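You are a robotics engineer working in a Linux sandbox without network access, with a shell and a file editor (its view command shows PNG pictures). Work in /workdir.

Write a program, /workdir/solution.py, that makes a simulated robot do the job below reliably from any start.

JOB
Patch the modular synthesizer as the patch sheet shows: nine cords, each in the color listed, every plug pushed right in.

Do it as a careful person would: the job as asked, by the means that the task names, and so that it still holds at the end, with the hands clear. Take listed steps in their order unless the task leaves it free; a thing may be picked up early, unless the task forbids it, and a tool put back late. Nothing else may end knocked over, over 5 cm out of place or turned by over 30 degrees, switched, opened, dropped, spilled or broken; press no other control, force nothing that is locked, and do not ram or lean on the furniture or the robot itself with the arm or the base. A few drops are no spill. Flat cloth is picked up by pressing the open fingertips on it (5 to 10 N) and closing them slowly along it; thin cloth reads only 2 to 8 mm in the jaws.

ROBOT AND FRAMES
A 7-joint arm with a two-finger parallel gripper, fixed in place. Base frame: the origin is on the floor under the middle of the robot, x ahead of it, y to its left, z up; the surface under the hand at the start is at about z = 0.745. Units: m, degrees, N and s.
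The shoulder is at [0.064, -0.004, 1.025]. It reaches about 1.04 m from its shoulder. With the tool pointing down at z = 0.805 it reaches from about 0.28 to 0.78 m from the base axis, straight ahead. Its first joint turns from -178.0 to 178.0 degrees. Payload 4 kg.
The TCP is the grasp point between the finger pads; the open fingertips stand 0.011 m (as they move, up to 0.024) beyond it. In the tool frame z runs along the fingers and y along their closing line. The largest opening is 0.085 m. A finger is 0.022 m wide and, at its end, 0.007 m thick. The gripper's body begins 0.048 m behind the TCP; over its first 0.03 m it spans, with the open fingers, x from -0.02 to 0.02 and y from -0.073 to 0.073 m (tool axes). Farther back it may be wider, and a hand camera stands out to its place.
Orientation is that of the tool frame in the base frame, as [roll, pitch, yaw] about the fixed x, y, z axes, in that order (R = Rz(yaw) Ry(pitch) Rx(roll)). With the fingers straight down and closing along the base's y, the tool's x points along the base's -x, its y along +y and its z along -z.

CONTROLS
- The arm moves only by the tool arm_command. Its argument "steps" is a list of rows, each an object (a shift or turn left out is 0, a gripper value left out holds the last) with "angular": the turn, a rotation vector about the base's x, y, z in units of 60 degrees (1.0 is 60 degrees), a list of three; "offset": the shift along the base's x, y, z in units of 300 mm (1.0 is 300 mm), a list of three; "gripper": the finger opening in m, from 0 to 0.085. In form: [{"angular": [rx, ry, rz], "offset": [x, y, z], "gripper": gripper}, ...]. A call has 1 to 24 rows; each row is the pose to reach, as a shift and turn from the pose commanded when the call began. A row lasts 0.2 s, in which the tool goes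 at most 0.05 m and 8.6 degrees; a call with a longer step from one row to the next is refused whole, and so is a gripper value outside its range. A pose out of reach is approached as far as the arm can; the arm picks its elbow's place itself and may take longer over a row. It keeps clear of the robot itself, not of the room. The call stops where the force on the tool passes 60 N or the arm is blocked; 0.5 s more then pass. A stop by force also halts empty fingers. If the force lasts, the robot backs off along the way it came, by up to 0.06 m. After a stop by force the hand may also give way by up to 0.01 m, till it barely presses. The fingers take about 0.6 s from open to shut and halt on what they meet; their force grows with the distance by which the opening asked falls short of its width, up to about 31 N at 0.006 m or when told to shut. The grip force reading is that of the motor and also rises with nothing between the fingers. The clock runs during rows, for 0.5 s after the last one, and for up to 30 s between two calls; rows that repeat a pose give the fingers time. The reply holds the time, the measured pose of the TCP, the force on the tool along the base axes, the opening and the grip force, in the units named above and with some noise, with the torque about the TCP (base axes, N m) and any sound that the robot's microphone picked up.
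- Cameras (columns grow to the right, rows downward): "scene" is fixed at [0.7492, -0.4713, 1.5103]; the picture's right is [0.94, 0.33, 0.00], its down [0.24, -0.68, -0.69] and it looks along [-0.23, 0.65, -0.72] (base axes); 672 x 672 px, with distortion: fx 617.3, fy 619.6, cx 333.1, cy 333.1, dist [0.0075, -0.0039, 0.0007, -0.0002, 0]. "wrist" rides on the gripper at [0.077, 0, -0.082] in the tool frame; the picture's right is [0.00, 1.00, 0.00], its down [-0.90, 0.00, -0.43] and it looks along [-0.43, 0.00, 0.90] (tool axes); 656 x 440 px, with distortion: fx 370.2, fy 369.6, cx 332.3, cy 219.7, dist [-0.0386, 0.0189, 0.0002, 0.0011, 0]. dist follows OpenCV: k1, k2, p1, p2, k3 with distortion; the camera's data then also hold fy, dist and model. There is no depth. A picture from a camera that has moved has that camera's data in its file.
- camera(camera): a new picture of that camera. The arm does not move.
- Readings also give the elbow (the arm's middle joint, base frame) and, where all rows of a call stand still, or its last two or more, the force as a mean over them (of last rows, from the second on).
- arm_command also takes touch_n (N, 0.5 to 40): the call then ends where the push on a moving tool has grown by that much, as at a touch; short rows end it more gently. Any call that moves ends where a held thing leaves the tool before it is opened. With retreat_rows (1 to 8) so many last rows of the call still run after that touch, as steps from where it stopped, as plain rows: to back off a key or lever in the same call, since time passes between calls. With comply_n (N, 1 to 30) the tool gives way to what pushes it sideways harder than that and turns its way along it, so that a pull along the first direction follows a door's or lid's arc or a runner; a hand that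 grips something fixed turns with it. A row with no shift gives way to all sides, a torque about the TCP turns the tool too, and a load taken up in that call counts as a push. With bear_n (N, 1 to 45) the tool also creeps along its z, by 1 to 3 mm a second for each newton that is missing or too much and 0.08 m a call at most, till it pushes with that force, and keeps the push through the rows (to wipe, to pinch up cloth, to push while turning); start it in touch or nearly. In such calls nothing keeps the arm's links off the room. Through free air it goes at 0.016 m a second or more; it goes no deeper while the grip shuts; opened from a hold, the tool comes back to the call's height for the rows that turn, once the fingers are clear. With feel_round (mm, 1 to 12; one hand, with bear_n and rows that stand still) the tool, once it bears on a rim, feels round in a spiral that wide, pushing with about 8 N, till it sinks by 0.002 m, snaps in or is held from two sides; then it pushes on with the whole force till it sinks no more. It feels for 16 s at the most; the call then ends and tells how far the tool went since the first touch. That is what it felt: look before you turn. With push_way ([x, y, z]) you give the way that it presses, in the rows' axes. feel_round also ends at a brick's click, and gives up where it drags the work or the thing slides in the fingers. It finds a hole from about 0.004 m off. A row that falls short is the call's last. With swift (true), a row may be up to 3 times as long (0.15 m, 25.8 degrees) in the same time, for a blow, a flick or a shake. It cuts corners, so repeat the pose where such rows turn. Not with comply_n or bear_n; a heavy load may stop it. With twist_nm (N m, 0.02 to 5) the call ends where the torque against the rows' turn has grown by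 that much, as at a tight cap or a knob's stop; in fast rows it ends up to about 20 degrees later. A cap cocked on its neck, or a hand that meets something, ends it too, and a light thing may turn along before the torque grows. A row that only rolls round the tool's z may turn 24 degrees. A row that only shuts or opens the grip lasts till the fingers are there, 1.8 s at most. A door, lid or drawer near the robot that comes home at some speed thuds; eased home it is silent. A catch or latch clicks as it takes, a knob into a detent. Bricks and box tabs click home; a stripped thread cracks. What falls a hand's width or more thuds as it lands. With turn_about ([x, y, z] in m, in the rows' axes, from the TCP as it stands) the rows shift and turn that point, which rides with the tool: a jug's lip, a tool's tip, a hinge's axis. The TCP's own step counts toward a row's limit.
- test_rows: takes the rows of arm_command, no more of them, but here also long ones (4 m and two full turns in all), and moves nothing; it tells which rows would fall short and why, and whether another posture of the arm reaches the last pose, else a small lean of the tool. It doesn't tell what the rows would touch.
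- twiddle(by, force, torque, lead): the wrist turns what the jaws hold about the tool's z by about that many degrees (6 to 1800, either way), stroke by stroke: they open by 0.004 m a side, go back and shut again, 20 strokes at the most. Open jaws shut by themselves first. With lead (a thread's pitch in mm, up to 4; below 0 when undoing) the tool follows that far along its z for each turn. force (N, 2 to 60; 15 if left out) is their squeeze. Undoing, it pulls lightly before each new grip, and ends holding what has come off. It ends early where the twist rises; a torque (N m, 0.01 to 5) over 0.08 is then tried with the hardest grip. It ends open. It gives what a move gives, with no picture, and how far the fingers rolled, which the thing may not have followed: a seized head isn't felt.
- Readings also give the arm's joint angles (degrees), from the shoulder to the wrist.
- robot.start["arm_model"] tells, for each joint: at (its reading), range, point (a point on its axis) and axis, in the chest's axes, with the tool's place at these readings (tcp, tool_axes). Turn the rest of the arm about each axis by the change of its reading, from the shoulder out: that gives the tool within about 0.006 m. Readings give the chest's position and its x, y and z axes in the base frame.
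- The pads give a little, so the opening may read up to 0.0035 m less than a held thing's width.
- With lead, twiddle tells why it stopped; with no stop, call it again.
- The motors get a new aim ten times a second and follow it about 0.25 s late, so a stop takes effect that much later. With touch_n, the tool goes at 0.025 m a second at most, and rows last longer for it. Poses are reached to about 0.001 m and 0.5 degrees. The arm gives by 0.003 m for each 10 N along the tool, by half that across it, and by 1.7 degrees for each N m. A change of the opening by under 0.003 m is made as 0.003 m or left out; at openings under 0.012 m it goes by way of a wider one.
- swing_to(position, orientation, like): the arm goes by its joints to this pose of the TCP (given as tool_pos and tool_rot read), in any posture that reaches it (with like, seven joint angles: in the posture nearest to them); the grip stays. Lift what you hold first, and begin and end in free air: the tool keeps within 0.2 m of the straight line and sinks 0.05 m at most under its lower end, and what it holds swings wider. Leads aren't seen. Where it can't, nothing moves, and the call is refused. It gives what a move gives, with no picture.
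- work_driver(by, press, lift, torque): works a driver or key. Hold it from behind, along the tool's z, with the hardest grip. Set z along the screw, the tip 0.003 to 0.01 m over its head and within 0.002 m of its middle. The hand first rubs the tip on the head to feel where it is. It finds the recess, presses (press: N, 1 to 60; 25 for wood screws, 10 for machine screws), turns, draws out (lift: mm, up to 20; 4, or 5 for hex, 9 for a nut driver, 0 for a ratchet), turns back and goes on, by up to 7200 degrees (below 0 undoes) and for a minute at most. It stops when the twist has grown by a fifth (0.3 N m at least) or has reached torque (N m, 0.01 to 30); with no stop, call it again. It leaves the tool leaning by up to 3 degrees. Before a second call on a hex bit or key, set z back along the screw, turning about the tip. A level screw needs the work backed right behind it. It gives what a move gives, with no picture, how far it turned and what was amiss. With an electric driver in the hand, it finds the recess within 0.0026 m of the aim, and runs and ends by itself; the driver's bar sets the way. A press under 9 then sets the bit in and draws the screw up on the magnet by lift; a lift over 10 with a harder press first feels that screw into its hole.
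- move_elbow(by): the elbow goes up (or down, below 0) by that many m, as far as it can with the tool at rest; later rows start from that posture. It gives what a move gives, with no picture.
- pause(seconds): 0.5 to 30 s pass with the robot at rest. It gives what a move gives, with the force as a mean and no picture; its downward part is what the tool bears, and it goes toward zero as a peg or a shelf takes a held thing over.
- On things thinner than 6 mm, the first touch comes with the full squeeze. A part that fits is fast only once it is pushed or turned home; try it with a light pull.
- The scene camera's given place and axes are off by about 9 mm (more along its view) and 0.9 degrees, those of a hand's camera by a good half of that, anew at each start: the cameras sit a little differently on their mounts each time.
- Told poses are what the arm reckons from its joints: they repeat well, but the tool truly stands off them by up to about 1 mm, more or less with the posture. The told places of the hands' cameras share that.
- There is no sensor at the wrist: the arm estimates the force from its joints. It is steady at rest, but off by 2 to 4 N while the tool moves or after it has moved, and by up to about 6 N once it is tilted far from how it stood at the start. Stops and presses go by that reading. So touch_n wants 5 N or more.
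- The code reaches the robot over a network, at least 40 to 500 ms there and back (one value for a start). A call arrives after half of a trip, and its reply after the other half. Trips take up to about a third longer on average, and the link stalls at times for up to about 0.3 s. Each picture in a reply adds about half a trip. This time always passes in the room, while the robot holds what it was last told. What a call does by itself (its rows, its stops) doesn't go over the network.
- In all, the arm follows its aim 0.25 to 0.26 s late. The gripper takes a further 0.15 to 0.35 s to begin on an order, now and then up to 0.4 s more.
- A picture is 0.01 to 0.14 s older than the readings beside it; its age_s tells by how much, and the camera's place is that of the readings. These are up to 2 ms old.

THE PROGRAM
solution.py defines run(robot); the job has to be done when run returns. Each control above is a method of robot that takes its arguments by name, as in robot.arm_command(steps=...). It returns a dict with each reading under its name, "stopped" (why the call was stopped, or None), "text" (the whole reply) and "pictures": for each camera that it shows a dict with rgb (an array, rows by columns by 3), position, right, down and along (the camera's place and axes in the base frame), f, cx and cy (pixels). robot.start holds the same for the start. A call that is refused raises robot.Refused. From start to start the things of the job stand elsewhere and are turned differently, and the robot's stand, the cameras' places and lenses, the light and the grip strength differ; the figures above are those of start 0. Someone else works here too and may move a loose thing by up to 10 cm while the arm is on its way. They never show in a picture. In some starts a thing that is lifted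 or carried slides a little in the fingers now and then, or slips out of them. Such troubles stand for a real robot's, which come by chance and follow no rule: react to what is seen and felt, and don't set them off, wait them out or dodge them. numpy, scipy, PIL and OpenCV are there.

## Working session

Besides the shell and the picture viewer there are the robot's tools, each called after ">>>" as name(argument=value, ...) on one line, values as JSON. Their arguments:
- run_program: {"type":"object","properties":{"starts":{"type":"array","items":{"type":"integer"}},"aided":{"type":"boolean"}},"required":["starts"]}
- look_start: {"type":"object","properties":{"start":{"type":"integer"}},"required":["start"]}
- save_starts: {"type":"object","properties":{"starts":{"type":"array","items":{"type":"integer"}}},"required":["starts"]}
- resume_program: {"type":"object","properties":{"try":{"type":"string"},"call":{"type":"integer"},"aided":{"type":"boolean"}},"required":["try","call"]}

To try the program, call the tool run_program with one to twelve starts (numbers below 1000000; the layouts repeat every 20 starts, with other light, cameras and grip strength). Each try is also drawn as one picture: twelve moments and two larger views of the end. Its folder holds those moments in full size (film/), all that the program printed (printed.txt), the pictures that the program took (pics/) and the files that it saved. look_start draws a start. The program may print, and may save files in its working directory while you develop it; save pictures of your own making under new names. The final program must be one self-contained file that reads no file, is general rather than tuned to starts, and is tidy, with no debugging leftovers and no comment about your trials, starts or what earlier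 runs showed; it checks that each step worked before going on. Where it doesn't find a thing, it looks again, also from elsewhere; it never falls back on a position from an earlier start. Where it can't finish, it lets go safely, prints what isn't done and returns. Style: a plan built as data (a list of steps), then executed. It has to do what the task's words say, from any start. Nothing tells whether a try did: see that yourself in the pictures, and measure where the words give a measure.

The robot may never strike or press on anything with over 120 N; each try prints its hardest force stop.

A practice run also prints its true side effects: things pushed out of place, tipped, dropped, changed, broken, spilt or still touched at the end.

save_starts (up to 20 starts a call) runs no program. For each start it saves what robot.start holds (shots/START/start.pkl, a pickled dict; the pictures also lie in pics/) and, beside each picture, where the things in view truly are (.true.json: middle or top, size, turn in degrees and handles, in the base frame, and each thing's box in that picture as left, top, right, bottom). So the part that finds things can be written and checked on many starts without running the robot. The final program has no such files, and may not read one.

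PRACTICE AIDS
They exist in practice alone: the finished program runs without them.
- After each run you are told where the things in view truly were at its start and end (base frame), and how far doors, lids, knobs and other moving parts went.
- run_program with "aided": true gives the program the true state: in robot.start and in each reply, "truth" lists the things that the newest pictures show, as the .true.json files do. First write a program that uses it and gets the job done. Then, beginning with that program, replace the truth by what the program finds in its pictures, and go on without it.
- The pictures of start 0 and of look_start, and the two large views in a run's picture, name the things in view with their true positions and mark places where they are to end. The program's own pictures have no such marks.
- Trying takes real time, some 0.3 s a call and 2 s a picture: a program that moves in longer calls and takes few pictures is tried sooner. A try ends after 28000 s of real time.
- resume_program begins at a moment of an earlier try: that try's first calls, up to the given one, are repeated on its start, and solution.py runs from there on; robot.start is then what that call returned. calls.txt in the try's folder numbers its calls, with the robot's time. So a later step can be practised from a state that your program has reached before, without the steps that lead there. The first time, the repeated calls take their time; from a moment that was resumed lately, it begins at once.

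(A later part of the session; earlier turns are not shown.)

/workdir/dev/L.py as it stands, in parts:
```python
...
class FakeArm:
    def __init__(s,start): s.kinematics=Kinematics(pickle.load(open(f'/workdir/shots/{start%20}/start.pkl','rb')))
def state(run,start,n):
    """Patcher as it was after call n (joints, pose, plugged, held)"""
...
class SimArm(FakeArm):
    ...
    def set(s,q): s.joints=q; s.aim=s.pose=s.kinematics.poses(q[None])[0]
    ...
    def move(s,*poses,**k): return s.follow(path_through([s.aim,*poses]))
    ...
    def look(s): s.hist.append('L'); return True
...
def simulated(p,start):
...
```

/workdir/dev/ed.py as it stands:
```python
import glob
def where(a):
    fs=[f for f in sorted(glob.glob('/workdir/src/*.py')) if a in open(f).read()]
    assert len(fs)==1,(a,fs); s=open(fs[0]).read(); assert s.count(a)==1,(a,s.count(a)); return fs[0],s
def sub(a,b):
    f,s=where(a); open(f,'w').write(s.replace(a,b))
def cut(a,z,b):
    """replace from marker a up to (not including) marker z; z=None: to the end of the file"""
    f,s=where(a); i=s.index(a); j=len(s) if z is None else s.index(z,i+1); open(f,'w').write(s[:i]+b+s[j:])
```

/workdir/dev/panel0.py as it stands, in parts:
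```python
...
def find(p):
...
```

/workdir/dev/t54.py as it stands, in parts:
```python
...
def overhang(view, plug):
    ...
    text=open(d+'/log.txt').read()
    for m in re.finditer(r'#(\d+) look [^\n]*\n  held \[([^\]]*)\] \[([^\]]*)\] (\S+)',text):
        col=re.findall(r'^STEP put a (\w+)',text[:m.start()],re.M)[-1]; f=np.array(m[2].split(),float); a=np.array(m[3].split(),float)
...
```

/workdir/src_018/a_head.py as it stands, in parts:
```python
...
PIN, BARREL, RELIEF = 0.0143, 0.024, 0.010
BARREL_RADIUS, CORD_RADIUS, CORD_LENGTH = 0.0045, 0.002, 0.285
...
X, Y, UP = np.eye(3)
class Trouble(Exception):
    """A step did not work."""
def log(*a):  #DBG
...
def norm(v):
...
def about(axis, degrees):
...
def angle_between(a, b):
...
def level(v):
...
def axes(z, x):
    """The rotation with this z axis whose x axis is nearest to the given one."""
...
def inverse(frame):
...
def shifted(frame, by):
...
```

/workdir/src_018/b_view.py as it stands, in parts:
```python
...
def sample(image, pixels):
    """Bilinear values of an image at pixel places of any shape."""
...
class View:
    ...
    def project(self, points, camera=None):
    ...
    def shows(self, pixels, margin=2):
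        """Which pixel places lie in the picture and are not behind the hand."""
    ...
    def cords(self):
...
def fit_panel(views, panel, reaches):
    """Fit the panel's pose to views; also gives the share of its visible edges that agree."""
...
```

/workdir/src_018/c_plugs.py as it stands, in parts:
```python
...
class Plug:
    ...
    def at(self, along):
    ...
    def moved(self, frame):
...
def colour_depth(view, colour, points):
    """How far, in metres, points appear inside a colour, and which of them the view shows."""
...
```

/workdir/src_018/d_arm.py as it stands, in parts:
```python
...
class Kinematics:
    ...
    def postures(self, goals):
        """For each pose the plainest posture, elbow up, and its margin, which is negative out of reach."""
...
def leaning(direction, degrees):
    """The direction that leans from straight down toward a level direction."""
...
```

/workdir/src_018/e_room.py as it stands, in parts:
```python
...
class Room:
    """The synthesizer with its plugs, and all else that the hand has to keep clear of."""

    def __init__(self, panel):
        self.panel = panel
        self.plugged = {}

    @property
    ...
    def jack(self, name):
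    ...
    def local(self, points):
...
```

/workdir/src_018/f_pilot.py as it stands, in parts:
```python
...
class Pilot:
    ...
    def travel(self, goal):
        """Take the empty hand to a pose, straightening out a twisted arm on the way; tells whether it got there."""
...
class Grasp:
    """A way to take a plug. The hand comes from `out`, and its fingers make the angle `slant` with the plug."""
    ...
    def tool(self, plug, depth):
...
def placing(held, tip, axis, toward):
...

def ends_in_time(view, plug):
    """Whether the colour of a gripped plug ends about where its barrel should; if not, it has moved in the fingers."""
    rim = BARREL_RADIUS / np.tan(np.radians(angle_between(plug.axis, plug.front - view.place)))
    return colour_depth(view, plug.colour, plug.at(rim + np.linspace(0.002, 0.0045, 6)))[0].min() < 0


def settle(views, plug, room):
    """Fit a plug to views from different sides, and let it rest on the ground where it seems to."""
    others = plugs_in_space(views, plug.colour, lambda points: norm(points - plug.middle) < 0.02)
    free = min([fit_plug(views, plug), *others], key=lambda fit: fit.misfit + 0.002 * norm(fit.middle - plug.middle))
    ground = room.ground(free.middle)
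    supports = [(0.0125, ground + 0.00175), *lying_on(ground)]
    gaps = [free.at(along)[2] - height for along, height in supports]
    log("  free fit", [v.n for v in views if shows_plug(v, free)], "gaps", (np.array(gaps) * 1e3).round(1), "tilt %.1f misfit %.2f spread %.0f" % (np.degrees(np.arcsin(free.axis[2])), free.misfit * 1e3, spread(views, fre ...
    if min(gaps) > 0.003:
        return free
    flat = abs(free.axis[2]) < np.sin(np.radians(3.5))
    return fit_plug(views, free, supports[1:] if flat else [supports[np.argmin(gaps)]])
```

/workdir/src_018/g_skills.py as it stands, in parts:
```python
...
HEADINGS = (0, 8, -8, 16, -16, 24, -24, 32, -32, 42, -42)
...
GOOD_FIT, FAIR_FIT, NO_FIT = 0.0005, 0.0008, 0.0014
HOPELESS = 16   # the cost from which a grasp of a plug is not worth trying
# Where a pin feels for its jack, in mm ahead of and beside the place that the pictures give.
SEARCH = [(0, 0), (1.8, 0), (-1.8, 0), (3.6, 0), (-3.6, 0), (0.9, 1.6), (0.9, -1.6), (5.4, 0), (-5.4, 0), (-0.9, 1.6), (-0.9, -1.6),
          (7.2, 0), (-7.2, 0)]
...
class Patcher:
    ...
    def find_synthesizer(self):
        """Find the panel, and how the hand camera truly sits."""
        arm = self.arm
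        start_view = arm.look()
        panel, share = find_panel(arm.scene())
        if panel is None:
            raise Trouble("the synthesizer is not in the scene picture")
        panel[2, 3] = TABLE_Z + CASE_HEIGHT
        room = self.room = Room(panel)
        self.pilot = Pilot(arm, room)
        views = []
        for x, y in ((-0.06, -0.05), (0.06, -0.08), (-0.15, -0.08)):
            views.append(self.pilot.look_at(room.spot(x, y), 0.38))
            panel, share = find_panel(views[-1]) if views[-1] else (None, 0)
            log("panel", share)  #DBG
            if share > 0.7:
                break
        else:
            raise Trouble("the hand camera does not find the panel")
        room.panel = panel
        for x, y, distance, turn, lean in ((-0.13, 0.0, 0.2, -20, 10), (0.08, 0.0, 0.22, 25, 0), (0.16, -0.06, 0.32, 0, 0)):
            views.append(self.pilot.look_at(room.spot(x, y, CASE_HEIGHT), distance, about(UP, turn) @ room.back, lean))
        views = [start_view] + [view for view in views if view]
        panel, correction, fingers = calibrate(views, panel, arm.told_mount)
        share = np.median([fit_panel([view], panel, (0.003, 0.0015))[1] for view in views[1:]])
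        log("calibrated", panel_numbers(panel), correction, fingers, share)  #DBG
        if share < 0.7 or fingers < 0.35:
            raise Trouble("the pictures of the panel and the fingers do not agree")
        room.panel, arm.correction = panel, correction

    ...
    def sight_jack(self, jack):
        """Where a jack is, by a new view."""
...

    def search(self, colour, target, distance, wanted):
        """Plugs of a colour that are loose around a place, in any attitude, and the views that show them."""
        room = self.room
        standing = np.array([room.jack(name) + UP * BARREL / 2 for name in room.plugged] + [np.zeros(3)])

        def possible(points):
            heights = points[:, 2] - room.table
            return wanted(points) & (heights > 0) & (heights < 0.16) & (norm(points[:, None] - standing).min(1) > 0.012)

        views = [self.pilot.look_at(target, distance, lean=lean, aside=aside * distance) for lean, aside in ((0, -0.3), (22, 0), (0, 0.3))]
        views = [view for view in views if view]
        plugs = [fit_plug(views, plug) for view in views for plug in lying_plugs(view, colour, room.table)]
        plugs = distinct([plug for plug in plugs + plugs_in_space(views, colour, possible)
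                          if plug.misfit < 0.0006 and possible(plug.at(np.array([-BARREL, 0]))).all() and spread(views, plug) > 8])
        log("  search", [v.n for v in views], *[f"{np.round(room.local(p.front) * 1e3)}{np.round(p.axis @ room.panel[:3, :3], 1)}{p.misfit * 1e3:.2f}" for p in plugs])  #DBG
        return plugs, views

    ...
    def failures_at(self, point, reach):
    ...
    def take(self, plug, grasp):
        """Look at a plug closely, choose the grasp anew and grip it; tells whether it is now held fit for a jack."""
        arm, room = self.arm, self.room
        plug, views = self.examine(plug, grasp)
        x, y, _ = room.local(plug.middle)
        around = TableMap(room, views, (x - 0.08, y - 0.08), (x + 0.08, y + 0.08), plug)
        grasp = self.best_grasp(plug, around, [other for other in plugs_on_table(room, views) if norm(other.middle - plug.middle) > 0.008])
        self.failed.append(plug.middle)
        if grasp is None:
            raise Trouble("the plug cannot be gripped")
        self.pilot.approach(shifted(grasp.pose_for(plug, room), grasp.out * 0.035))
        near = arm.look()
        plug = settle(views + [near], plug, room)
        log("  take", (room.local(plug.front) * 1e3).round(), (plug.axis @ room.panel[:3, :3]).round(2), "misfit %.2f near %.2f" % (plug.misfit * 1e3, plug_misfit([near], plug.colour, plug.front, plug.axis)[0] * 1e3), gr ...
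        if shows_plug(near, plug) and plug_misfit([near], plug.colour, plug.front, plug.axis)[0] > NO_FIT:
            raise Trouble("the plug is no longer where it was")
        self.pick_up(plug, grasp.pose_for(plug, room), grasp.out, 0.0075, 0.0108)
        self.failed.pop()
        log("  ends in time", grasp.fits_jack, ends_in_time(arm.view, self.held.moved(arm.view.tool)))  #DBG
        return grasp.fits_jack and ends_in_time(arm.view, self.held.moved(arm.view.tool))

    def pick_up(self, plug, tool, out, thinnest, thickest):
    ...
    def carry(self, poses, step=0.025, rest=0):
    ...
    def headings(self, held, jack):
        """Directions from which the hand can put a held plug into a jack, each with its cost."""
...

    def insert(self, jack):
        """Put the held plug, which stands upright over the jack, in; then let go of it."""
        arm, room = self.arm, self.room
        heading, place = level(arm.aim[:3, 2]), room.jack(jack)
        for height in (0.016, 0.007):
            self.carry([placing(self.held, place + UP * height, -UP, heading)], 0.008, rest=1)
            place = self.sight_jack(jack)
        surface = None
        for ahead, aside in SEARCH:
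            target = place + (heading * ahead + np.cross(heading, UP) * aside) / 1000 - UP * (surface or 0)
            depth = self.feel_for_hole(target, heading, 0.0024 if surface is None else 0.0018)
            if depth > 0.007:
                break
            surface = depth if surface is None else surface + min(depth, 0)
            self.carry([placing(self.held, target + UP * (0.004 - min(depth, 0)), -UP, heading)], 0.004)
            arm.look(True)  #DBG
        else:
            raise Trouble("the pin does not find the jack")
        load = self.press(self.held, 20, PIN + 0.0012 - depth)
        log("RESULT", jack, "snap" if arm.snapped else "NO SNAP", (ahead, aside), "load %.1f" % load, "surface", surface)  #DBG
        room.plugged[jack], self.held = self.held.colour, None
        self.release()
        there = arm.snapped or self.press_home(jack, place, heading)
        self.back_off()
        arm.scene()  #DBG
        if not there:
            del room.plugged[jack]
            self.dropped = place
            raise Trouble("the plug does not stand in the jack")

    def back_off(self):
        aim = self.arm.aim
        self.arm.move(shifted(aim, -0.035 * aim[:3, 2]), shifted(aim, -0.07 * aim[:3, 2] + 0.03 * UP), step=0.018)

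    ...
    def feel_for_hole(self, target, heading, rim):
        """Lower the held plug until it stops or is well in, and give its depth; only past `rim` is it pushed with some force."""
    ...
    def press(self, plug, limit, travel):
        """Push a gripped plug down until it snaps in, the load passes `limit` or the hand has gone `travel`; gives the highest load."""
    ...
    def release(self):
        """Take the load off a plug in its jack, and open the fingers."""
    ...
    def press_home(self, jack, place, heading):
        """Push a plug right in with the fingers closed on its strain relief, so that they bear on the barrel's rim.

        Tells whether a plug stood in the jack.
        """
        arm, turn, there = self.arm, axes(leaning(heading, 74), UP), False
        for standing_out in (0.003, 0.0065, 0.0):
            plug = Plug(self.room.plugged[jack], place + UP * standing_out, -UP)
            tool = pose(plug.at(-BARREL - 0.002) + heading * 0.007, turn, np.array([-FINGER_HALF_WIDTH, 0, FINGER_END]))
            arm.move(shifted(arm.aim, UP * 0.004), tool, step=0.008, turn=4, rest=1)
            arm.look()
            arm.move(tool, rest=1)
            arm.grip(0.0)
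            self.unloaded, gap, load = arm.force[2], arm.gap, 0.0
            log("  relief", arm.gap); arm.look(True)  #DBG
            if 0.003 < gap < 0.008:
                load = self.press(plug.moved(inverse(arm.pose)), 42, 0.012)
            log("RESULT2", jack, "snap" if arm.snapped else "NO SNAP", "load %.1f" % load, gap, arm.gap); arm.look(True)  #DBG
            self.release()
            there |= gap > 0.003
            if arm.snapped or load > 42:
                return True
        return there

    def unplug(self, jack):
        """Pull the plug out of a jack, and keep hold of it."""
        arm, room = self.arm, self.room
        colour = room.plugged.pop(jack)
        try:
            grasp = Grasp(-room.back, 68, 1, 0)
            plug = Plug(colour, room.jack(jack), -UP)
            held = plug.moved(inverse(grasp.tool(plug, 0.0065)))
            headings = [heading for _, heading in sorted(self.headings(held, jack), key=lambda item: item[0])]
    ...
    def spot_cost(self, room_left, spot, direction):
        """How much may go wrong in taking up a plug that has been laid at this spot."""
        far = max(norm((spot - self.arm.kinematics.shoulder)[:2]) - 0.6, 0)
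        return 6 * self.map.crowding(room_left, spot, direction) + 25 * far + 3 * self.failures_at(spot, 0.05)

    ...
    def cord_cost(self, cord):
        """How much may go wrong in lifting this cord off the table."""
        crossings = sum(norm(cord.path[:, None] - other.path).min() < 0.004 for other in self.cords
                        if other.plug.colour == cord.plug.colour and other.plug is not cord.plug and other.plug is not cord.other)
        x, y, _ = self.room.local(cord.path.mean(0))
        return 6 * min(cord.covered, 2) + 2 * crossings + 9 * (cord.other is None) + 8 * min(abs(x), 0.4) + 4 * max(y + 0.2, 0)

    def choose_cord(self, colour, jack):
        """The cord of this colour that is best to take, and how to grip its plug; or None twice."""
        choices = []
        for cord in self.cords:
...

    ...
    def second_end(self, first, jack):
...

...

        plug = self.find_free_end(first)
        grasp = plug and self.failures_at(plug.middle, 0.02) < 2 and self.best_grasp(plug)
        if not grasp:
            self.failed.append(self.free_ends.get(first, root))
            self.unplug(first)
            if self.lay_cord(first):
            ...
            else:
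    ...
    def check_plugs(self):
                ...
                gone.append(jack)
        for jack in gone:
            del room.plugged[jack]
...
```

View /workdir/v/a.png

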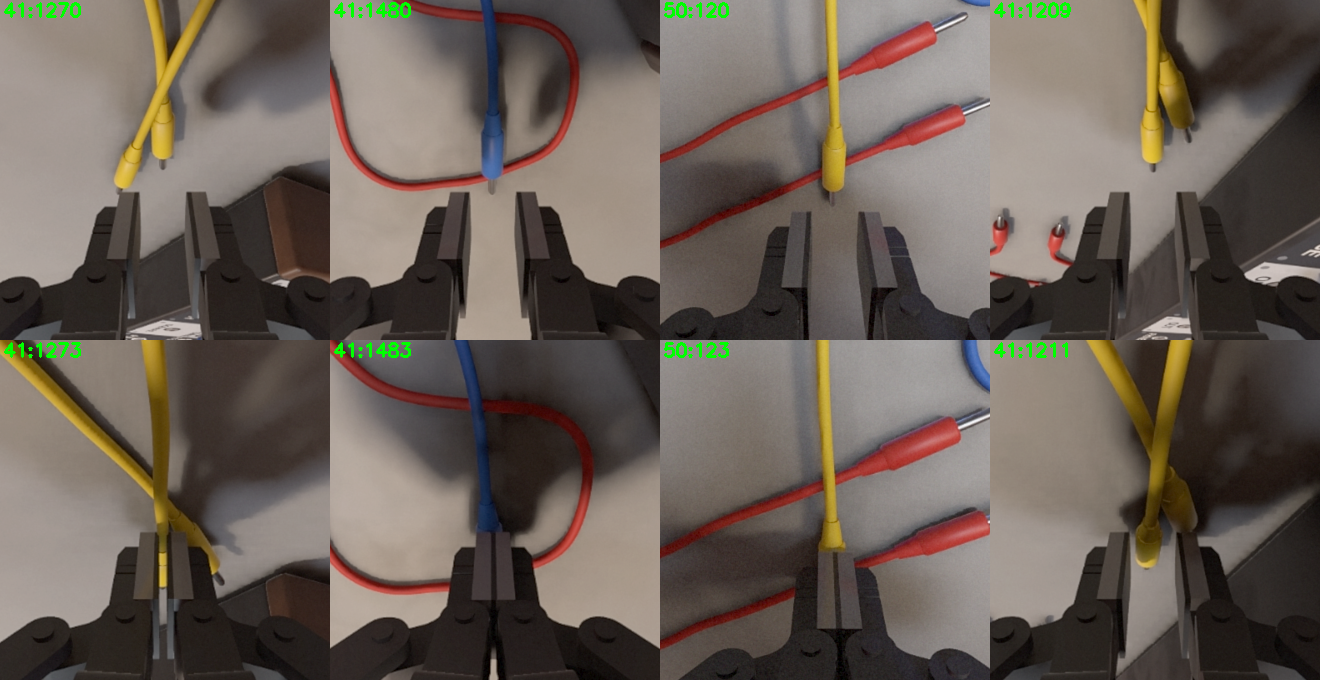

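```bash
cd /workdir/dev; cat > t55.py <<'E'
import re,glob,numpy as np
n=0
for d in sorted(glob.glob('/workdir/runs/01[78]_start*')):
    text=open(d+'/log.txt').read(); out=[]
    for m in re.finditer(r'^survey \[[^\]]*\] (.*)',text,re.M):
        rest=text[m.end():]; e=re.search(r'^(STEP|survey)',rest,re.M); t=re.search(r'^  take \[([^\]]*)\]',rest[:e.start()] if e else rest,re.M)
        if not t: continue
        cs=eval(m[1]); p=np.array(t[1].split(),float)[:2]; c=min(cs,key=lambda c:np.hypot(c[1]-p[0],c[2]-p[1])); n+=1
        if c[4]>1 or not c[3]: out.append((c[0],c[1],c[3],c[4],len(cs)))
    print(d[-2:],out)
print(n)
E
python t55.py
```

```text
20 [('b', -100, True, 2, 14), ('b', 272, False, 0, 6), ('b', -336, False, 0, 4)]
22 [('b', 292, False, 0, 5), ('b', -147, False, 0, 4)]
24 []
25 [('r', 86, False, 0, 4)]
27 [('r', 218, False, 0, 10)]
32 [('r', 73, False, 0, 1)]
41 [('r', -49, False, 0, 17), ('y', -88, False, 0, 12), ('y', -94, False, 0, 12), ('y', -6, False, 0, 7)]
46 []
48 []
49 [('b', -194, True, 3, 14), ('b', -368, False, 0, 6), ('b', 213, False, 1, 4)]
50 []
51 [('y', -280, True, 7, 8)]
53 [('y', 58, False, 0, 11), ('y', 178, False, 0, 8), ('b', -296, True, 9, 4), ('r', -321, False, 0, 4)]
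55 []
56 [('r', 41, False, 0, 2)]
57 [('y', -95, False, 0, 18), ('y', -73, False, 0, 18), ('y', -383, True, 2, 8), ('b', 261, False, 0, 4)]
58 []
59 [('b', -330, True, 6, 4)]
193
```

```bash
cd /workdir/dev; cat > t56.py <<'E'
from L import *
p=simulated(state(18,53,1834),53); room=p.room; jack='STEPS: PITCH'; q0=p.arm.joints.copy()
colour=room.plugged.pop(jack); plug=Plug(colour,room.jack(jack),-UP); held=plug.moved(inverse(Grasp(-room.back,68,1,0).tool(plug,0.0065)))
hs=sorted(p.headings(held,jack),key=lambda i:i[0]); room.plugged[jack]=colour
print(np.degrees(p.arm.kinematics.range).round().tolist())
log=lambda *a:None
for c,h in hs:
    home=placing(held,plug.at(PIN),-UP,h); row=[]
    for back in (0,0.025,0.04):
        g=shifted(home,-back*home[:3,2]+0.01*UP*(back>0)); q,m=p.arm.kinematics.postures([g]); p.arm.set(q0); p.arm.hist=[]
        ok=p.pilot.travel(g) if back else None
        row.append(f'{m[0]:5.1f} q4={np.degrees(q[0,3]):.0f} {ok} {"".join(p.arm.hist)[:14]}')
    print('%.1f %4.0f'%(c,np.degrees(np.arctan2(np.cross(room.back,h)[2],room.back@h))),' | '.join(row))
E
python t56.py
```

```text
[[-175.0, 175.0], [-126.0, 126.0], [-175.0, 175.0], [2.0, 145.0], [-175.0, 175.0], [-117.0, 117.0], [-175.0, 175.0]]
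  swings 30.0 4
  swings 18.0 0
0.0    0  19.2 q4=135 None  |   9.1 q4=140 True r11 |   3.7 q4=143 False ssssr1S
0.7    8  22.4 q4=134 None  |  12.8 q4=139 True r11 |   7.8 q4=141 True r11
  swings 30.0 4
  swings 18.0 0
0.7   -8  20.4 q4=135 None  |  10.5 q4=140 True r11 |   5.2 q4=142 False ssssr1S
1.3   16  29.4 q4=130 None  |  21.0 q4=134 True r11 |  16.7 q4=137 True r11
1.3  -16  25.6 q4=132 None  |  16.6 q4=137 True r12 |  12.0 q4=139 True r12
2.0   24  39.7 q4=125 None  |  32.7 q4=129 True r12 |  29.3 q4=130 True r12
  swings 18.0 3
  swings 18.0 3
2.1  -24  34.5 q4=128 None  |  26.8 q4=132 True sssr8 |  23.0 q4=134 True sssr8
2.7   32  50.5 q4=119 None  |  47.0 q4=121 True r12 |  44.5 q4=123 True r12
  swings 30.0 4
  swings 30.0 4
3.5   42  51.7 q4=109 None  |  51.2 q4=111 True ssssr8 |  50.8 q4=112 True ssssr8
  swings 18.0 3
  swings 18.0 3
4.9  -32  46.2 q4=122 None  |  40.0 q4=125 True sssr8 |  37.0 q4=126 True sssr8
```

```bash
cd /workdir/dev; cat > e3.py <<'E'
from ed import *
# in-hand shift
cut('''def ends_in_time(view, plug):''','''def settle(views''','''def overhang(view, held):
    """How far a held plug's barrel is seen past the place of its rim; its tip has moved toward the hand by nearly as much."""
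    plug, beyond = held.moved(view.tool), np.arange(0, 0.012, 0.0005)
    rim = BARREL_RADIUS / np.tan(np.radians(angle_between(plug.axis, plug.front - view.place)))
    depths, _ = colour_depth(view, plug.colour, plug.at(rim + beyond)[:, None] + np.outer([-0.0015, 0, 0.0015], view.tool[:3, 1]))
    return beyond[np.argmin(np.append(depths[:-1].min(1) > 0, False))]


''')
sub('''        log("  ends in time", grasp.fits_jack, ends_in_time(arm.view, self.held.moved(arm.view.tool)))  #DBG
        return grasp.fits_jack and ends_in_time(arm.view, self.held.moved(arm.view.tool))
''','''        log("  overhang", grasp.fits_jack, overhang(arm.view, self.held))  #DBG
        return grasp.fits_jack and overhang(arm.view, self.held) < MOST_OVERHANG
''')
sub('''HOPELESS = 16 ''','''MOST_OVERHANG = 0.0048
HOPELESS = 16 ''')
cut('''    def insert(self, jack):''','''    def back_off(self):''','''    def hover(self, jack, heading):
        """Lower the held plug to just over a jack; gives where the jack is and where the pin is to be aimed."""
        place, shift = self.room.jack(jack), np.inf
        for height in (0.016, 0.007):
            self.carry([placing(self.held, place + UP * height, -UP, heading)], 0.008, rest=1)
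            place = self.sight_jack(jack)
            shift = min(shift, overhang(self.arm.view, self.held))
        log("  hover overhang", shift)  #DBG
        if shift > MOST_OVERHANG and not self.failures_at(place, 0.005):
            self.failed.append(place)
            raise Trouble("the plug has moved in the fingers")
        return place, place + heading * 0.8 * shift * (0.0018 < shift < MOST_OVERHANG)

    def insert(self, jack):
        """Put the held plug, which stands upright over the jack, in; then let go of it."""
        arm, room = self.arm, self.room
        heading, surface = level(arm.aim[:3, 2]), None
        place, aim = self.hover(jack, heading)
        for ahead, aside in SEARCH:
            target = aim + (heading * ahead + np.cross(heading, UP) * aside) / 1000 - UP * (surface or 0)
            depth = self.feel_for_hole(target, heading, 0.0024 if surface is None else 0.0018)
            if depth > 0.007:
                break
            surface = depth if surface is None else surface + min(depth, 0)
            self.carry([placing(self.held, target + UP * (0.004 - min(depth, 0)), -UP, heading)], 0.004)
            arm.look(True)  #DBG
        else:
            raise Trouble("the pin does not find the jack")
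        load = self.press(self.held, 20, PIN + 0.0012 - depth)
        log("RESULT", jack, "snap" if arm.snapped else "NO SNAP", (ahead, aside), "load %.1f" % load, "surface", surface)  #DBG
        room.plugged[jack], self.held = self.held.colour, None
        self.release()
        pressed = arm.snapped or self.press_home(jack, place, heading)
        self.back_off()
        arm.look(); log("SEEN", jack, self.seen_in(jack, [arm.view]))  #DBG
        if not (arm.snapped or (pressed and self.seen_in(jack, [arm.look()]))):
            del room.plugged[jack]
            self.dropped = place
            raise Trouble("the plug does not stand in the jack")

''')
sub('''        Tells whether a plug stood in the jack.
        """
        arm, turn, there = self.arm, axes(leaning(heading, 74), UP), False
''','''        Tells whether it has snapped in or taken the whole load.
        """
        arm, turn = self.arm, axes(leaning(heading, 74), UP)
''')
sub('''            there |= gap > 0.003
            if arm.snapped or load > 42:
                return True
        return there
''','''            if arm.snapped or load > 42:
                return True
        return False
''')
sub('''    def search(self, colour, target, distance, wanted):''','''    def seen_in(self, jack, views):
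        """Whether the foot of a plug is seen in a jack; views that do not show the jack don't count against it."""
        foot = self.room.jack(jack) + np.outer(np.linspace(0.002, 0.014, 7), UP)
        sights = [colour_depth(view, self.room.plugged[jack], foot) for view in views]
        shares = [np.mean(depth > 0) for depth, shown in sights if shown.all()]
        log("CHECK", jack, np.round(shares, 2))  #DBG
        return max(shares, default=1) > 0.5

    def search(self, colour, target, distance, wanted):''')
cut('''        views = [view for view in views if view]
        gone = []''','''        for jack in gone:''','''        gone = [jack for jack in room.plugged if not self.seen_in(jack, [view for view in views if view])]
''')
# unplug
cut('''    def unplug(self, jack):''','''        place = self.sight_jack(jack)
        arm.move(placing(held, place - UP * PIN''','''    def reach_for(self, jack):
        """Bring the open hand before the plug in a jack; gives the plug as it will be held, and the hand's heading."""
        room = self.room
        plug = Plug(room.plugged[jack], room.jack(jack), -UP)
        held, ways = plug.moved(inverse(Grasp(-room.back, 68, 1, 0).tool(plug, 0.0065))), []
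        for cost, heading in self.headings(held, jack):
            home = placing(held, plug.at(PIN), -UP, heading)
            before = shifted(home, -0.04 * home[:3, 2] + 0.01 * UP)
            ways.append((cost + max(20 - self.arm.kinematics.postures([home, before])[1].min(), 0) / 4, before, heading))
        for _, before, heading in sorted(ways, key=lambda way: way[0])[:3]:
            if self.pilot.travel(before):
                return held, heading
        raise Trouble("the plug cannot be reached to be pulled out")

    def unplug(self, jack):
        """Pull the plug out of a jack, and keep hold of it."""
        arm, room = self.arm, self.room
        held, heading = self.reach_for(jack)
''')
sub('''        room = self.room
        headings = [about(UP, angle) @ room.back for angle in HEADINGS]''','''        room = Room(self.room.panel, {name: colour for name, colour in self.room.plugged.items() if name != jack})
        headings = [about(UP, angle) @ room.back for angle in HEADINGS]''')
sub('''    def __init__(self, panel):
        self.panel = panel
        self.plugged = {}
''','''    def __init__(self, panel, plugged=()):
        self.panel = panel
        self.plugged = dict(plugged)    # for each jack that is taken, the plug's colour
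''')
sub('self.failures_at(plug.middle, 0.02) < 2 and','self.failures_at(plug.middle, 0.02) % 3 < 2 and')
sub('''            self.failed.append(self.free_ends.get(first, root))
''','''            self.failed += [self.free_ends.get(first, root)] if plug is None else [plug.middle]
            self.spoilt.append(self.laid.get(first, root))
''') if 0 else None
sub('''+ 25 * far + 3 * self.failures_at(spot, 0.05)''','''+ 25 * far + 2 * sum(self.failures_at(spot, reach) for reach in (0.05, 0.11))''')
cut('''        crossings = sum(norm(cord.path''','''    def choose_cord(self''','''        met = [other for other in self.cords
               if other.plug is not cord.plug and other.plug is not cord.other and norm(cord.path[:, None] - other.path).min() < 0.004]
        alike = sum(other.plug.colour == cord.plug.colour for other in met)
        frees = any(other.plug.colour != cord.plug.colour and other.covered > 1 for other in met)
        x, y, _ = self.room.local(cord.path.mean(0))
        return 6 * min(cord.covered, 2) + 2 * alike - 5 * frees + 9 * (cord.other is None) + 8 * min(abs(x), 0.4) + 4 * max(y + 0.2, 0)

''')
E
python e3.py; cat > t57.py <<'E'
from L import *
low=[]
for d in sorted(glob.glob('/workdir/runs/01[78]_start*')):
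    text=open(d+'/log.txt').read(); i=text.find('\nCHECK')
    if i<0: continue
    ns=re.findall(r'#(\d+) look',text[:i])[-3:]; s=int(d.split('start')[1]); p=state(int(d.split('/')[-1][:3]),s,int(ns[-1])); vs=[load(d,int(n)) for n in ns]
    p.room.panel=fit_panel(vs,p.room.panel,(0.012,0.006,0.003))[0] if s==27 else p.room.panel
    def log(t,j,sh): low.append((max(sh,default=9),s,j,sh))
    for j in p.room.plugged: p.seen_in(j,vs)
print(len(low)); [print(*x) for x in sorted(low,key=lambda x:x[0])[:6]]
E
python t57.py
```

```text
CHECK CLOCK: BEAT [1. 1.]
CHECK STEPS: CLOCK [1. 1.]
CHECK TONE: RAMP [0.71 0.   1.  ]
CHECK FILTER: IN [0.71 1.   1.  ]
CHECK WOBBLE: SINE [1. 1. 1.]
CHECK FILTER: SWEEP [0.86 0.71]
CHECK STEPS: GATE [1. 1. 1.]
CHECK SHAPE: GATE [1. 1. 1.]
CHECK LEVEL: IN [1. 1.]
CHECK FILTER: OUT [1. 1. 1.]
CHECK CLOCK: BAR [1. 1.]
CHECK WOBBLE: RESET [1. 1. 1.]
CHECK SHAPE: OUT [1. 1. 1.]
CHECK LEVEL: GAIN [1. 1.]
CHECK STEPS: PITCH [1. 1.]
CHECK TONE: PITCH [1. 1. 1.]
CHECK LEVEL: OUT [1. 1.]
CHECK MAIN: IN [1. 1.]
CHECK CLOCK: BEAT [0.86 0.43 1.  ]
CHECK STEPS: CLOCK [1. 1. 1.]
CHECK TONE: RAMP [1. 1. 1.]
CHECK FILTER: IN [1. 1. 1.]
CHECK WOBBLE: SINE [1. 1. 1.]
CHECK FILTER: SWEEP [1. 1. 1.]
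CHECK STEPS: GATE [1.   1.   0.43]
CHECK SHAPE: GATE [0.43 0.43 0.71]
CHECK LEVEL: IN [1. 1.]
CHECK FILTER: OUT [0.86 1.   1.  ]
CHECK CLOCK: BAR [1. 1. 1.]
CHECK WOBBLE: RESET [1.   0.86 1.  ]
CHECK SHAPE: OUT [1. 1. 1.]
CHECK LEVEL: GAIN [0. 1.]
CHECK STEPS: PITCH [1. 1. 1.]
CHECK TONE: PITCH [1.   1.   0.71]
CHECK LEVEL: OUT [1. 1.]
CHECK MAIN: IN [1. 1.]
CHECK CLOCK: BEAT [1. 1.]
CHECK STEPS: CLOCK [1. 1.]
CHECK TONE: RAMP [1. 1. 1.]
CHECK FILTER: IN [1. 1. 1.]
CHECK WOBBLE: SINE [0.57 1.   1.  ]
CHECK FILTER: SWEEP [1. 0. 1.]
CHECK STEPS: GATE [1. 1.]
CHECK SHAPE: GATE [1.   0.43 0.  ]
CHECK LEVEL: IN [1. 1. 1.]
CHECK FILTER: OUT [1. 1. 1.]
CHECK CLOCK: BAR [1. 1.]
CHECK WOBBLE: RESET [1. 1. 1.]
CHECK SHAPE: OUT [0.86 1.   1.  ]
CHECK LEVEL: GAIN [0.   1.   0.86]
CHECK STEPS: PITCH [0.71 1.  ]
CHECK TONE: PITCH [1.   0.71 1.  ]
CHECK LEVEL: OUT [1. 1. 1.]
CHECK MAIN: IN [1. 1. 1.]
CHECK CLOCK: BEAT [1. 1.]
CHECK STEPS: CLOCK [1. 1.]
CHECK TONE: RAMP [0.57 0.43 1.  ]
CHECK FILTER: IN [0.43 1.   1.  ]
CHECK WOBBLE: SINE [1. 1. 1.]
CHECK FILTER: SWEEP [1. 1. 1.]
CHECK STEPS: GATE [1. 1. 1.]
CHECK SHAPE: GATE [1. 1. 1.]
CHECK LEVEL: IN [1.   0.86 1.  ]
CHECK FILTER: OUT [1.   1.   0.86]
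CHECK CLOCK: BAR [1. 1.]
CHECK WOBBLE: RESET [1. 1. 1.]
CHECK SHAPE: OUT [1. 1. 1.]
CHECK LEVEL: GAIN [0.71 1.  ]
CHECK TONE: PITCH [1. 1. 1.]
CHECK LEVEL: OUT [1. 1.]
CHECK MAIN: IN [1. 1.]
CHECK CLOCK: BEAT [1. 1.]
CHECK STEPS: CLOCK [1. 1.]
CHECK TONE: RAMP [1.   1.   0.57]
CHECK FILTER: IN [1. 1. 1.]
CHECK WOBBLE: SINE [1. 1. 1.]
CHECK FILTER: SWEEP [0.29 0.43 1.  ]
CHECK STEPS: GATE [1. 1. 1.]
CHECK SHAPE: GATE [0.   0.29 0.29]
CHECK LEVEL: IN [0.57 1.   1.  ]
CHECK FILTER: OUT [1. 1. 1.]
CHECK CLOCK: BAR [1.]
CHECK WOBBLE: RESET [0.86 1.   0.14]
CHECK SHAPE: OUT [1. 1. 1.]
CHECK LEVEL: GAIN [1. 0. 1.]
CHECK STEPS: PITCH [1. 1.]
CHECK TONE: PITCH [1. 1. 1.]
CHECK LEVEL: OUT [1. 1. 1.]
CHECK MAIN: IN [1. 1.]
CHECK CLOCK: BEAT [1. 1.]
CHECK STEPS: CLOCK [1. 1.]
CHECK TONE: RAMP [1. 1. 1.]
CHECK FILTER: IN [1. 1. 1.]
CHECK WOBBLE: SINE [1. 1. 1.]
CHECK FILTER: SWEEP [0.71 1.   1.  ]
CHECK STEPS: GATE [1. 1. 1.]
CHECK SHAPE: GATE [0.71 1.   0.14]
CHECK LEVEL: IN [1. 1. 1.]
CHECK FILTER: OUT [1. 1. 1.]
CHECK CLOCK: BAR [1.   0.57]
CHECK WOBBLE: RESET [0.86 1.   1.  ]
CHECK SHAPE: OUT [1. 1. 1.]
CHECK LEVEL: GAIN [0. 1.]
CHECK STEPS: PITCH [1. 1.]
CHECK TONE: PITCH [1. 1. 1.]
CHECK LEVEL: OUT [1. 1.]
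CHECK MAIN: IN [1. 1.]
CHECK CLOCK: BEAT [1. 1.]
CHECK STEPS: CLOCK [0. 1.]
CHECK TONE: RAMP [1. 1. 1.]
CHECK FILTER: IN [1. 1. 1.]
CHECK WOBBLE: SINE [1. 1. 1.]
CHECK FILTER: SWEEP [1.   0.14 1.  ]
CHECK STEPS: GATE [1. 1. 1.]
CHECK SHAPE: GATE [0.14 0.   0.14]
CHECK LEVEL: IN [1. 1.]
CHECK FILTER: OUT [1. 1. 1.]
CHECK CLOCK: BAR [1. 1.]
CHECK WOBBLE: RESET [1. 1. 0.]
CHECK SHAPE: OUT [1. 1. 1.]
CHECK LEVEL: GAIN [1. 1.]
CHECK STEPS: PITCH [1. 1.]
CHECK TONE: PITCH [0.71 0.71 0.57]
CHECK LEVEL: OUT [1. 1.]
CHECK MAIN: IN [1. 1.]
CHECK CLOCK: BEAT [1. 1.]
CHECK STEPS: CLOCK [1. 1.]
CHECK TONE: RAMP [1. 1. 1.]
CHECK FILTER: IN [1. 1. 1.]
CHECK WOBBLE: SINE [1. 1. 1.]
CHECK FILTER: SWEEP [0.   0.57]
CHECK STEPS: GATE [1. 1. 1.]
CHECK SHAPE: GATE [1. 1. 1.]
CHECK LEVEL: IN [1. 1.]
CHECK FILTER: OUT [1. 1. 1.]
CHECK CLOCK: BAR [1. 1.]
CHECK WOBBLE: RESET [1. 1. 1.]
CHECK SHAPE: OUT [1. 1. 1.]
CHECK LEVEL: GAIN [1. 1.]
CHECK STEPS: PITCH [1. 1.]
CHECK TONE: PITCH [0.71 0.43 0.86]
CHECK LEVEL: OUT [1. 1.]
CHECK MAIN: IN [1. 1.]
CHECK CLOCK: BEAT [1. 1.]
CHECK STEPS: CLOCK [1. 1.]
CHECK TONE: RAMP [1. 1. 1.]
CHECK FILTER: IN [1. 1. 1.]
CHECK WOBBLE: SINE [1.   1.   0.86]
CHECK FILTER: SWEEP [0. 1.]
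CHECK STEPS: GATE [1. 1. 1.]
CHECK SHAPE: GATE [0.14 0.14 0.86]
CHECK LEVEL: IN [1. 1.]
CHECK FILTER: OUT [1. 1. 1.]
CHECK CLOCK: BAR [1. 1.]
CHECK WOBBLE: RESET [1. 1. 1.]
CHECK SHAPE: OUT [1. 1. 1.]
CHECK LEVEL: GAIN [1. 1.]
CHECK STEPS: PITCH [1. 1.]
CHECK TONE: PITCH [1. 1. 1.]
CHECK LEVEL: OUT [1. 1.]
CHECK MAIN: IN [1. 1.]
CHECK CLOCK: BEAT [1. 1.]
CHECK STEPS: CLOCK [1. 1.]
CHECK TONE: RAMP [0.43 1.   1.  ]
CHECK FILTER: IN [1. 1. 1.]
CHECK WOBBLE: SINE [1. 1. 1.]
CHECK FILTER: SWEEP [1.   1.   0.86]
CHECK STEPS: GATE [1. 1. 1.]
CHECK SHAPE: GATE [1.   1.   0.71]
CHECK LEVEL: IN [1. 1. 1.]
CHECK FILTER: OUT [1. 1. 1.]
CHECK CLOCK: BAR [1. 1.]
CHECK WOBBLE: RESET [1. 1. 1.]
CHECK SHAPE: OUT [1. 1. 1.]
CHECK LEVEL: GAIN [0.14 1.   1.  ]
CHECK STEPS: PITCH [1. 1.]
CHECK TONE: PITCH [1. 1. 1.]
CHECK LEVEL: OUT [1. 1. 1.]
CHECK MAIN: IN [1. 1. 1.]
CHECK CLOCK: BEAT [1. 1.]
CHECK STEPS: CLOCK [1. 1.]
CHECK TONE: RAMP [1. 1. 0.]
CHECK FILTER: IN [1. 1. 1.]
CHECK WOBBLE: SINE [1. 1. 1.]
CHECK FILTER: SWEEP [0.   0.14 1.  ]
CHECK STEPS: GATE [1. 1. 1.]
CHECK SHAPE: GATE [1. 1. 1.]
CHECK LEVEL: IN [1. 1. 1.]
CHECK FILTER: OUT [1. 1. 1.]
CHECK CLOCK: BAR [1. 1.]
CHECK WOBBLE: RESET [0.86 1.   1.  ]
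CHECK SHAPE: OUT [0.86 1.   1.  ]
CHECK LEVEL: GAIN [0.   0.57 1.  ]
CHECK STEPS: PITCH [1. 1.]
CHECK TONE: PITCH [1. 1. 1.]
CHECK LEVEL: OUT [1. 1. 1.]
CHECK MAIN: IN [1. 1. 1.]
CHECK CLOCK: BEAT [1. 1.]
CHECK STEPS: CLOCK [1. 1.]
CHECK TONE: RAMP [1. 1. 1.]
CHECK FILTER: IN [1. 1. 1.]
CHECK WOBBLE: SINE [1. 1. 1.]
CHECK FILTER: SWEEP [1. 1. 1.]
CHECK STEPS: GATE [0. 1. 1.]
CHECK SHAPE: GATE [1. 1. 1.]
CHECK LEVEL: IN [1. 1. 1.]
CHECK FILTER: OUT [1. 1. 1.]
CHECK CLOCK: BAR [1. 1.]
CHECK WOBBLE: RESET [1. 1. 1.]
CHECK SHAPE: OUT [1. 1. 1.]
CHECK LEVEL: GAIN [0. 0. 1.]
CHECK STEPS: PITCH [1. 1.]
CHECK LEVEL: OUT [1. 1. 1.]
CHECK MAIN: IN [1. 1. 1.]
CHECK CLOCK: BEAT [1. 1.]
CHECK STEPS: CLOCK [1. 0.]
CHECK TONE: RAMP [1. 1. 1.]
CHECK FILTER: IN [1. 1. 1.]
CHECK WOBBLE: SINE [1. 1. 1.]
CHECK FILTER: SWEEP [1. 1. 1.]
CHECK STEPS: GATE [1. 1.]
CHECK SHAPE: GATE [1. 1. 1.]
CHECK LEVEL: IN [1. 1. 1.]
CHECK FILTER: OUT [1. 1. 1.]
CHECK CLOCK: BAR [1. 1.]
CHECK WOBBLE: RESET [1. 1. 1.]
CHECK SHAPE: OUT [1. 1. 1.]
CHECK LEVEL: GAIN [0. 1. 1.]
CHECK STEPS: PITCH [1. 1.]
CHECK TONE: PITCH [1. 1. 1.]
CHECK LEVEL: OUT [1. 1. 1.]
CHECK MAIN: IN [1. 1. 1.]
CHECK CLOCK: BEAT [1. 1.]
CHECK STEPS: CLOCK [1. 1.]
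CHECK TONE: RAMP [1. 1. 1.]
CHECK FILTER: IN [1.   0.29 1.  ]
CHECK WOBBLE: SINE [1. 1. 1.]
CHECK FILTER: SWEEP [1. 0. 1.]
CHECK STEPS: GATE [1. 1. 1.]
CHECK SHAPE: GATE [1. 1. 1.]
CHECK LEVEL: IN [0.71 1.   1.  ]
CHECK FILTER: OUT [1.   1.   0.71]
CHECK CLOCK: BAR [1. 1.]
CHECK WOBBLE: RESET [1. 1. 1.]
CHECK SHAPE: OUT [1. 1. 1.]
CHECK LEVEL: GAIN [0. 1. 1.]
CHECK STEPS: PITCH [1. 1.]
CHECK TONE: PITCH [1. 1. 1.]
CHECK LEVEL: OUT [0. 0. 0.]
CHECK MAIN: IN [1. 1. 1.]
CHECK CLOCK: BEAT [1. 1.]
CHECK STEPS: CLOCK [1.   0.43]
CHECK TONE: RAMP [1. 1. 1.]
CHECK FILTER: IN [1. 1. 1.]
CHECK WOBBLE: SINE [1. 1. 1.]
CHECK FILTER: SWEEP [1. 1. 1.]
CHECK STEPS: GATE [1. 1. 1.]
CHECK SHAPE: GATE [1. 1. 1.]
CHECK LEVEL: IN [1. 1. 1.]
CHECK FILTER: OUT [1. 1. 1.]
CHECK CLOCK: BAR [1. 1.]
CHECK WOBBLE: RESET [1. 1. 1.]
CHECK SHAPE: OUT [1. 1. 1.]
CHECK LEVEL: GAIN [0. 1. 1.]
CHECK STEPS: PITCH [1. 1.]
CHECK TONE: PITCH [1. 1. 1.]
CHECK LEVEL: OUT [1. 1. 1.]
CHECK MAIN: IN [1. 1. 1.]
CHECK CLOCK: BEAT [1. 1. 1.]
CHECK STEPS: CLOCK [1. 1. 1.]
CHECK TONE: RAMP [1. 1. 1.]
CHECK FILTER: IN [1. 1. 1.]
CHECK WOBBLE: SINE [1. 1. 1.]
CHECK FILTER: SWEEP [1. 1.]
CHECK STEPS: GATE [1. 1. 1.]
CHECK SHAPE: GATE [0.86 1.   0.86]
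CHECK LEVEL: IN [1. 1.]
CHECK FILTER: OUT [0.43 1.   1.  ]
CHECK CLOCK: BAR [1. 1. 1.]
CHECK WOBBLE: RESET [1. 1. 1.]
CHECK SHAPE: OUT [1. 1. 1.]
CHECK LEVEL: GAIN [1. 1.]
CHECK STEPS: PITCH [1. 1. 1.]
CHECK TONE: PITCH [1. 1. 1.]
CHECK LEVEL: OUT [1. 1.]
CHECK MAIN: IN [1. 1.]
CHECK CLOCK: BEAT [1.   0.71]
CHECK STEPS: CLOCK [0.43 1.  ]
CHECK TONE: RAMP [1. 1. 1.]
CHECK FILTER: IN [1. 1. 1.]
CHECK WOBBLE: SINE [1.   0.86 0.71]
CHECK FILTER: SWEEP [1. 1.]
CHECK STEPS: GATE [1. 1.]
CHECK SHAPE: GATE [1. 1. 1.]
CHECK LEVEL: IN [1. 1.]
CHECK FILTER: OUT [1. 1.]
CHECK CLOCK: BAR [1. 1.]
CHECK WOBBLE: RESET [1. 1. 1.]
CHECK SHAPE: OUT [1. 1. 1.]
CHECK LEVEL: GAIN [0. 1.]
CHECK STEPS: PITCH [1. 1.]
CHECK TONE: PITCH [1. 1. 1.]
CHECK LEVEL: OUT [1. 1.]
CHECK MAIN: IN [1. 1.]
0
```

```bash
cd /workdir/dev; cat > e4.py <<'E'
from ed import *
cut('''    def seen_in(self, jack, views):''','''    def search(self, colour''','''    def seen_bare(self, jack, views):
        """Whether a view shows nothing standing in a jack, and none shows its plug; other cords may hide it."""
        foot = self.room.jack(jack) + np.outer(np.linspace(0.002, 0.016, 8), UP)
        views = [view for view in views if view and view.shows(view.project(foot)).all()]
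        own = [np.mean(colour_depth(view, self.room.plugged[jack], foot)[0] > 0) for view in views]
        covered = [np.mean(sample(view.cords.astype(np.float32), view.project(foot)) > 0.5) for view in views]
        log("CHECK", jack, np.round(own, 2), np.round(covered, 2))  #DBG
        return bool(views) and max(own) < 0.55 and min(covered) < 0.55

''')
sub('''log("SEEN", jack, self.seen_in(jack, [arm.view]))''','''self.seen_bare(jack, [arm.view])''')
sub('''        if not (arm.snapped or (pressed and self.seen_in(jack, [arm.look()]))):''','''        if not arm.snapped and (not pressed or self.seen_bare(jack, [arm.look()])):''')
sub('''if not self.seen_in(jack, [view for view in views if view])]''','''if self.seen_bare(jack, views)]''')
E
python e4.py; cat > t57.py <<'E'
import L
from L import *
low=[]
for d in sorted(glob.glob('/workdir/runs/01[78]_start*')):
    text=open(d+'/log.txt').read(); i=text.find('\nCHECK')
    if i<0: continue
    ns=re.findall(r'#(\d+) look',text[:i])[-3:]; s=int(d.split('start')[1]); p=state(int(d.split('/')[-1][:3]),s,int(ns[-1])); vs=[load(d,int(n)) for n in ns]
    L.log=lambda t,j,a,b: low.append((max(max(a,default=9),min(b,default=9)),s,j,a,b))
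    for j in p.room.plugged: p.seen_bare(j,vs)
print(len(low)); [print(*x) for x in sorted(low,key=lambda x:x[0])[:6]]
E
python t57.py | tail -8
```

```text
304
0.0 56 LEVEL: OUT [0. 0. 0.] [0.25 0.25 0.  ]
0.38 32 SHAPE: GATE [0.   0.38 0.38] [0.   0.38 0.88]
0.38 46 SHAPE: GATE [0.25 0.   0.25] [0.62 0.38 0.62]
0.62 22 SHAPE: GATE [0.5  0.5  0.62] [0.88 0.38 0.75]
0.62 48 FILTER: SWEEP [0.   0.62] [0.62 0.75]
0.75 48 TONE: PITCH [0.75 0.5  0.75] [0.88 0.88 0.75]
```

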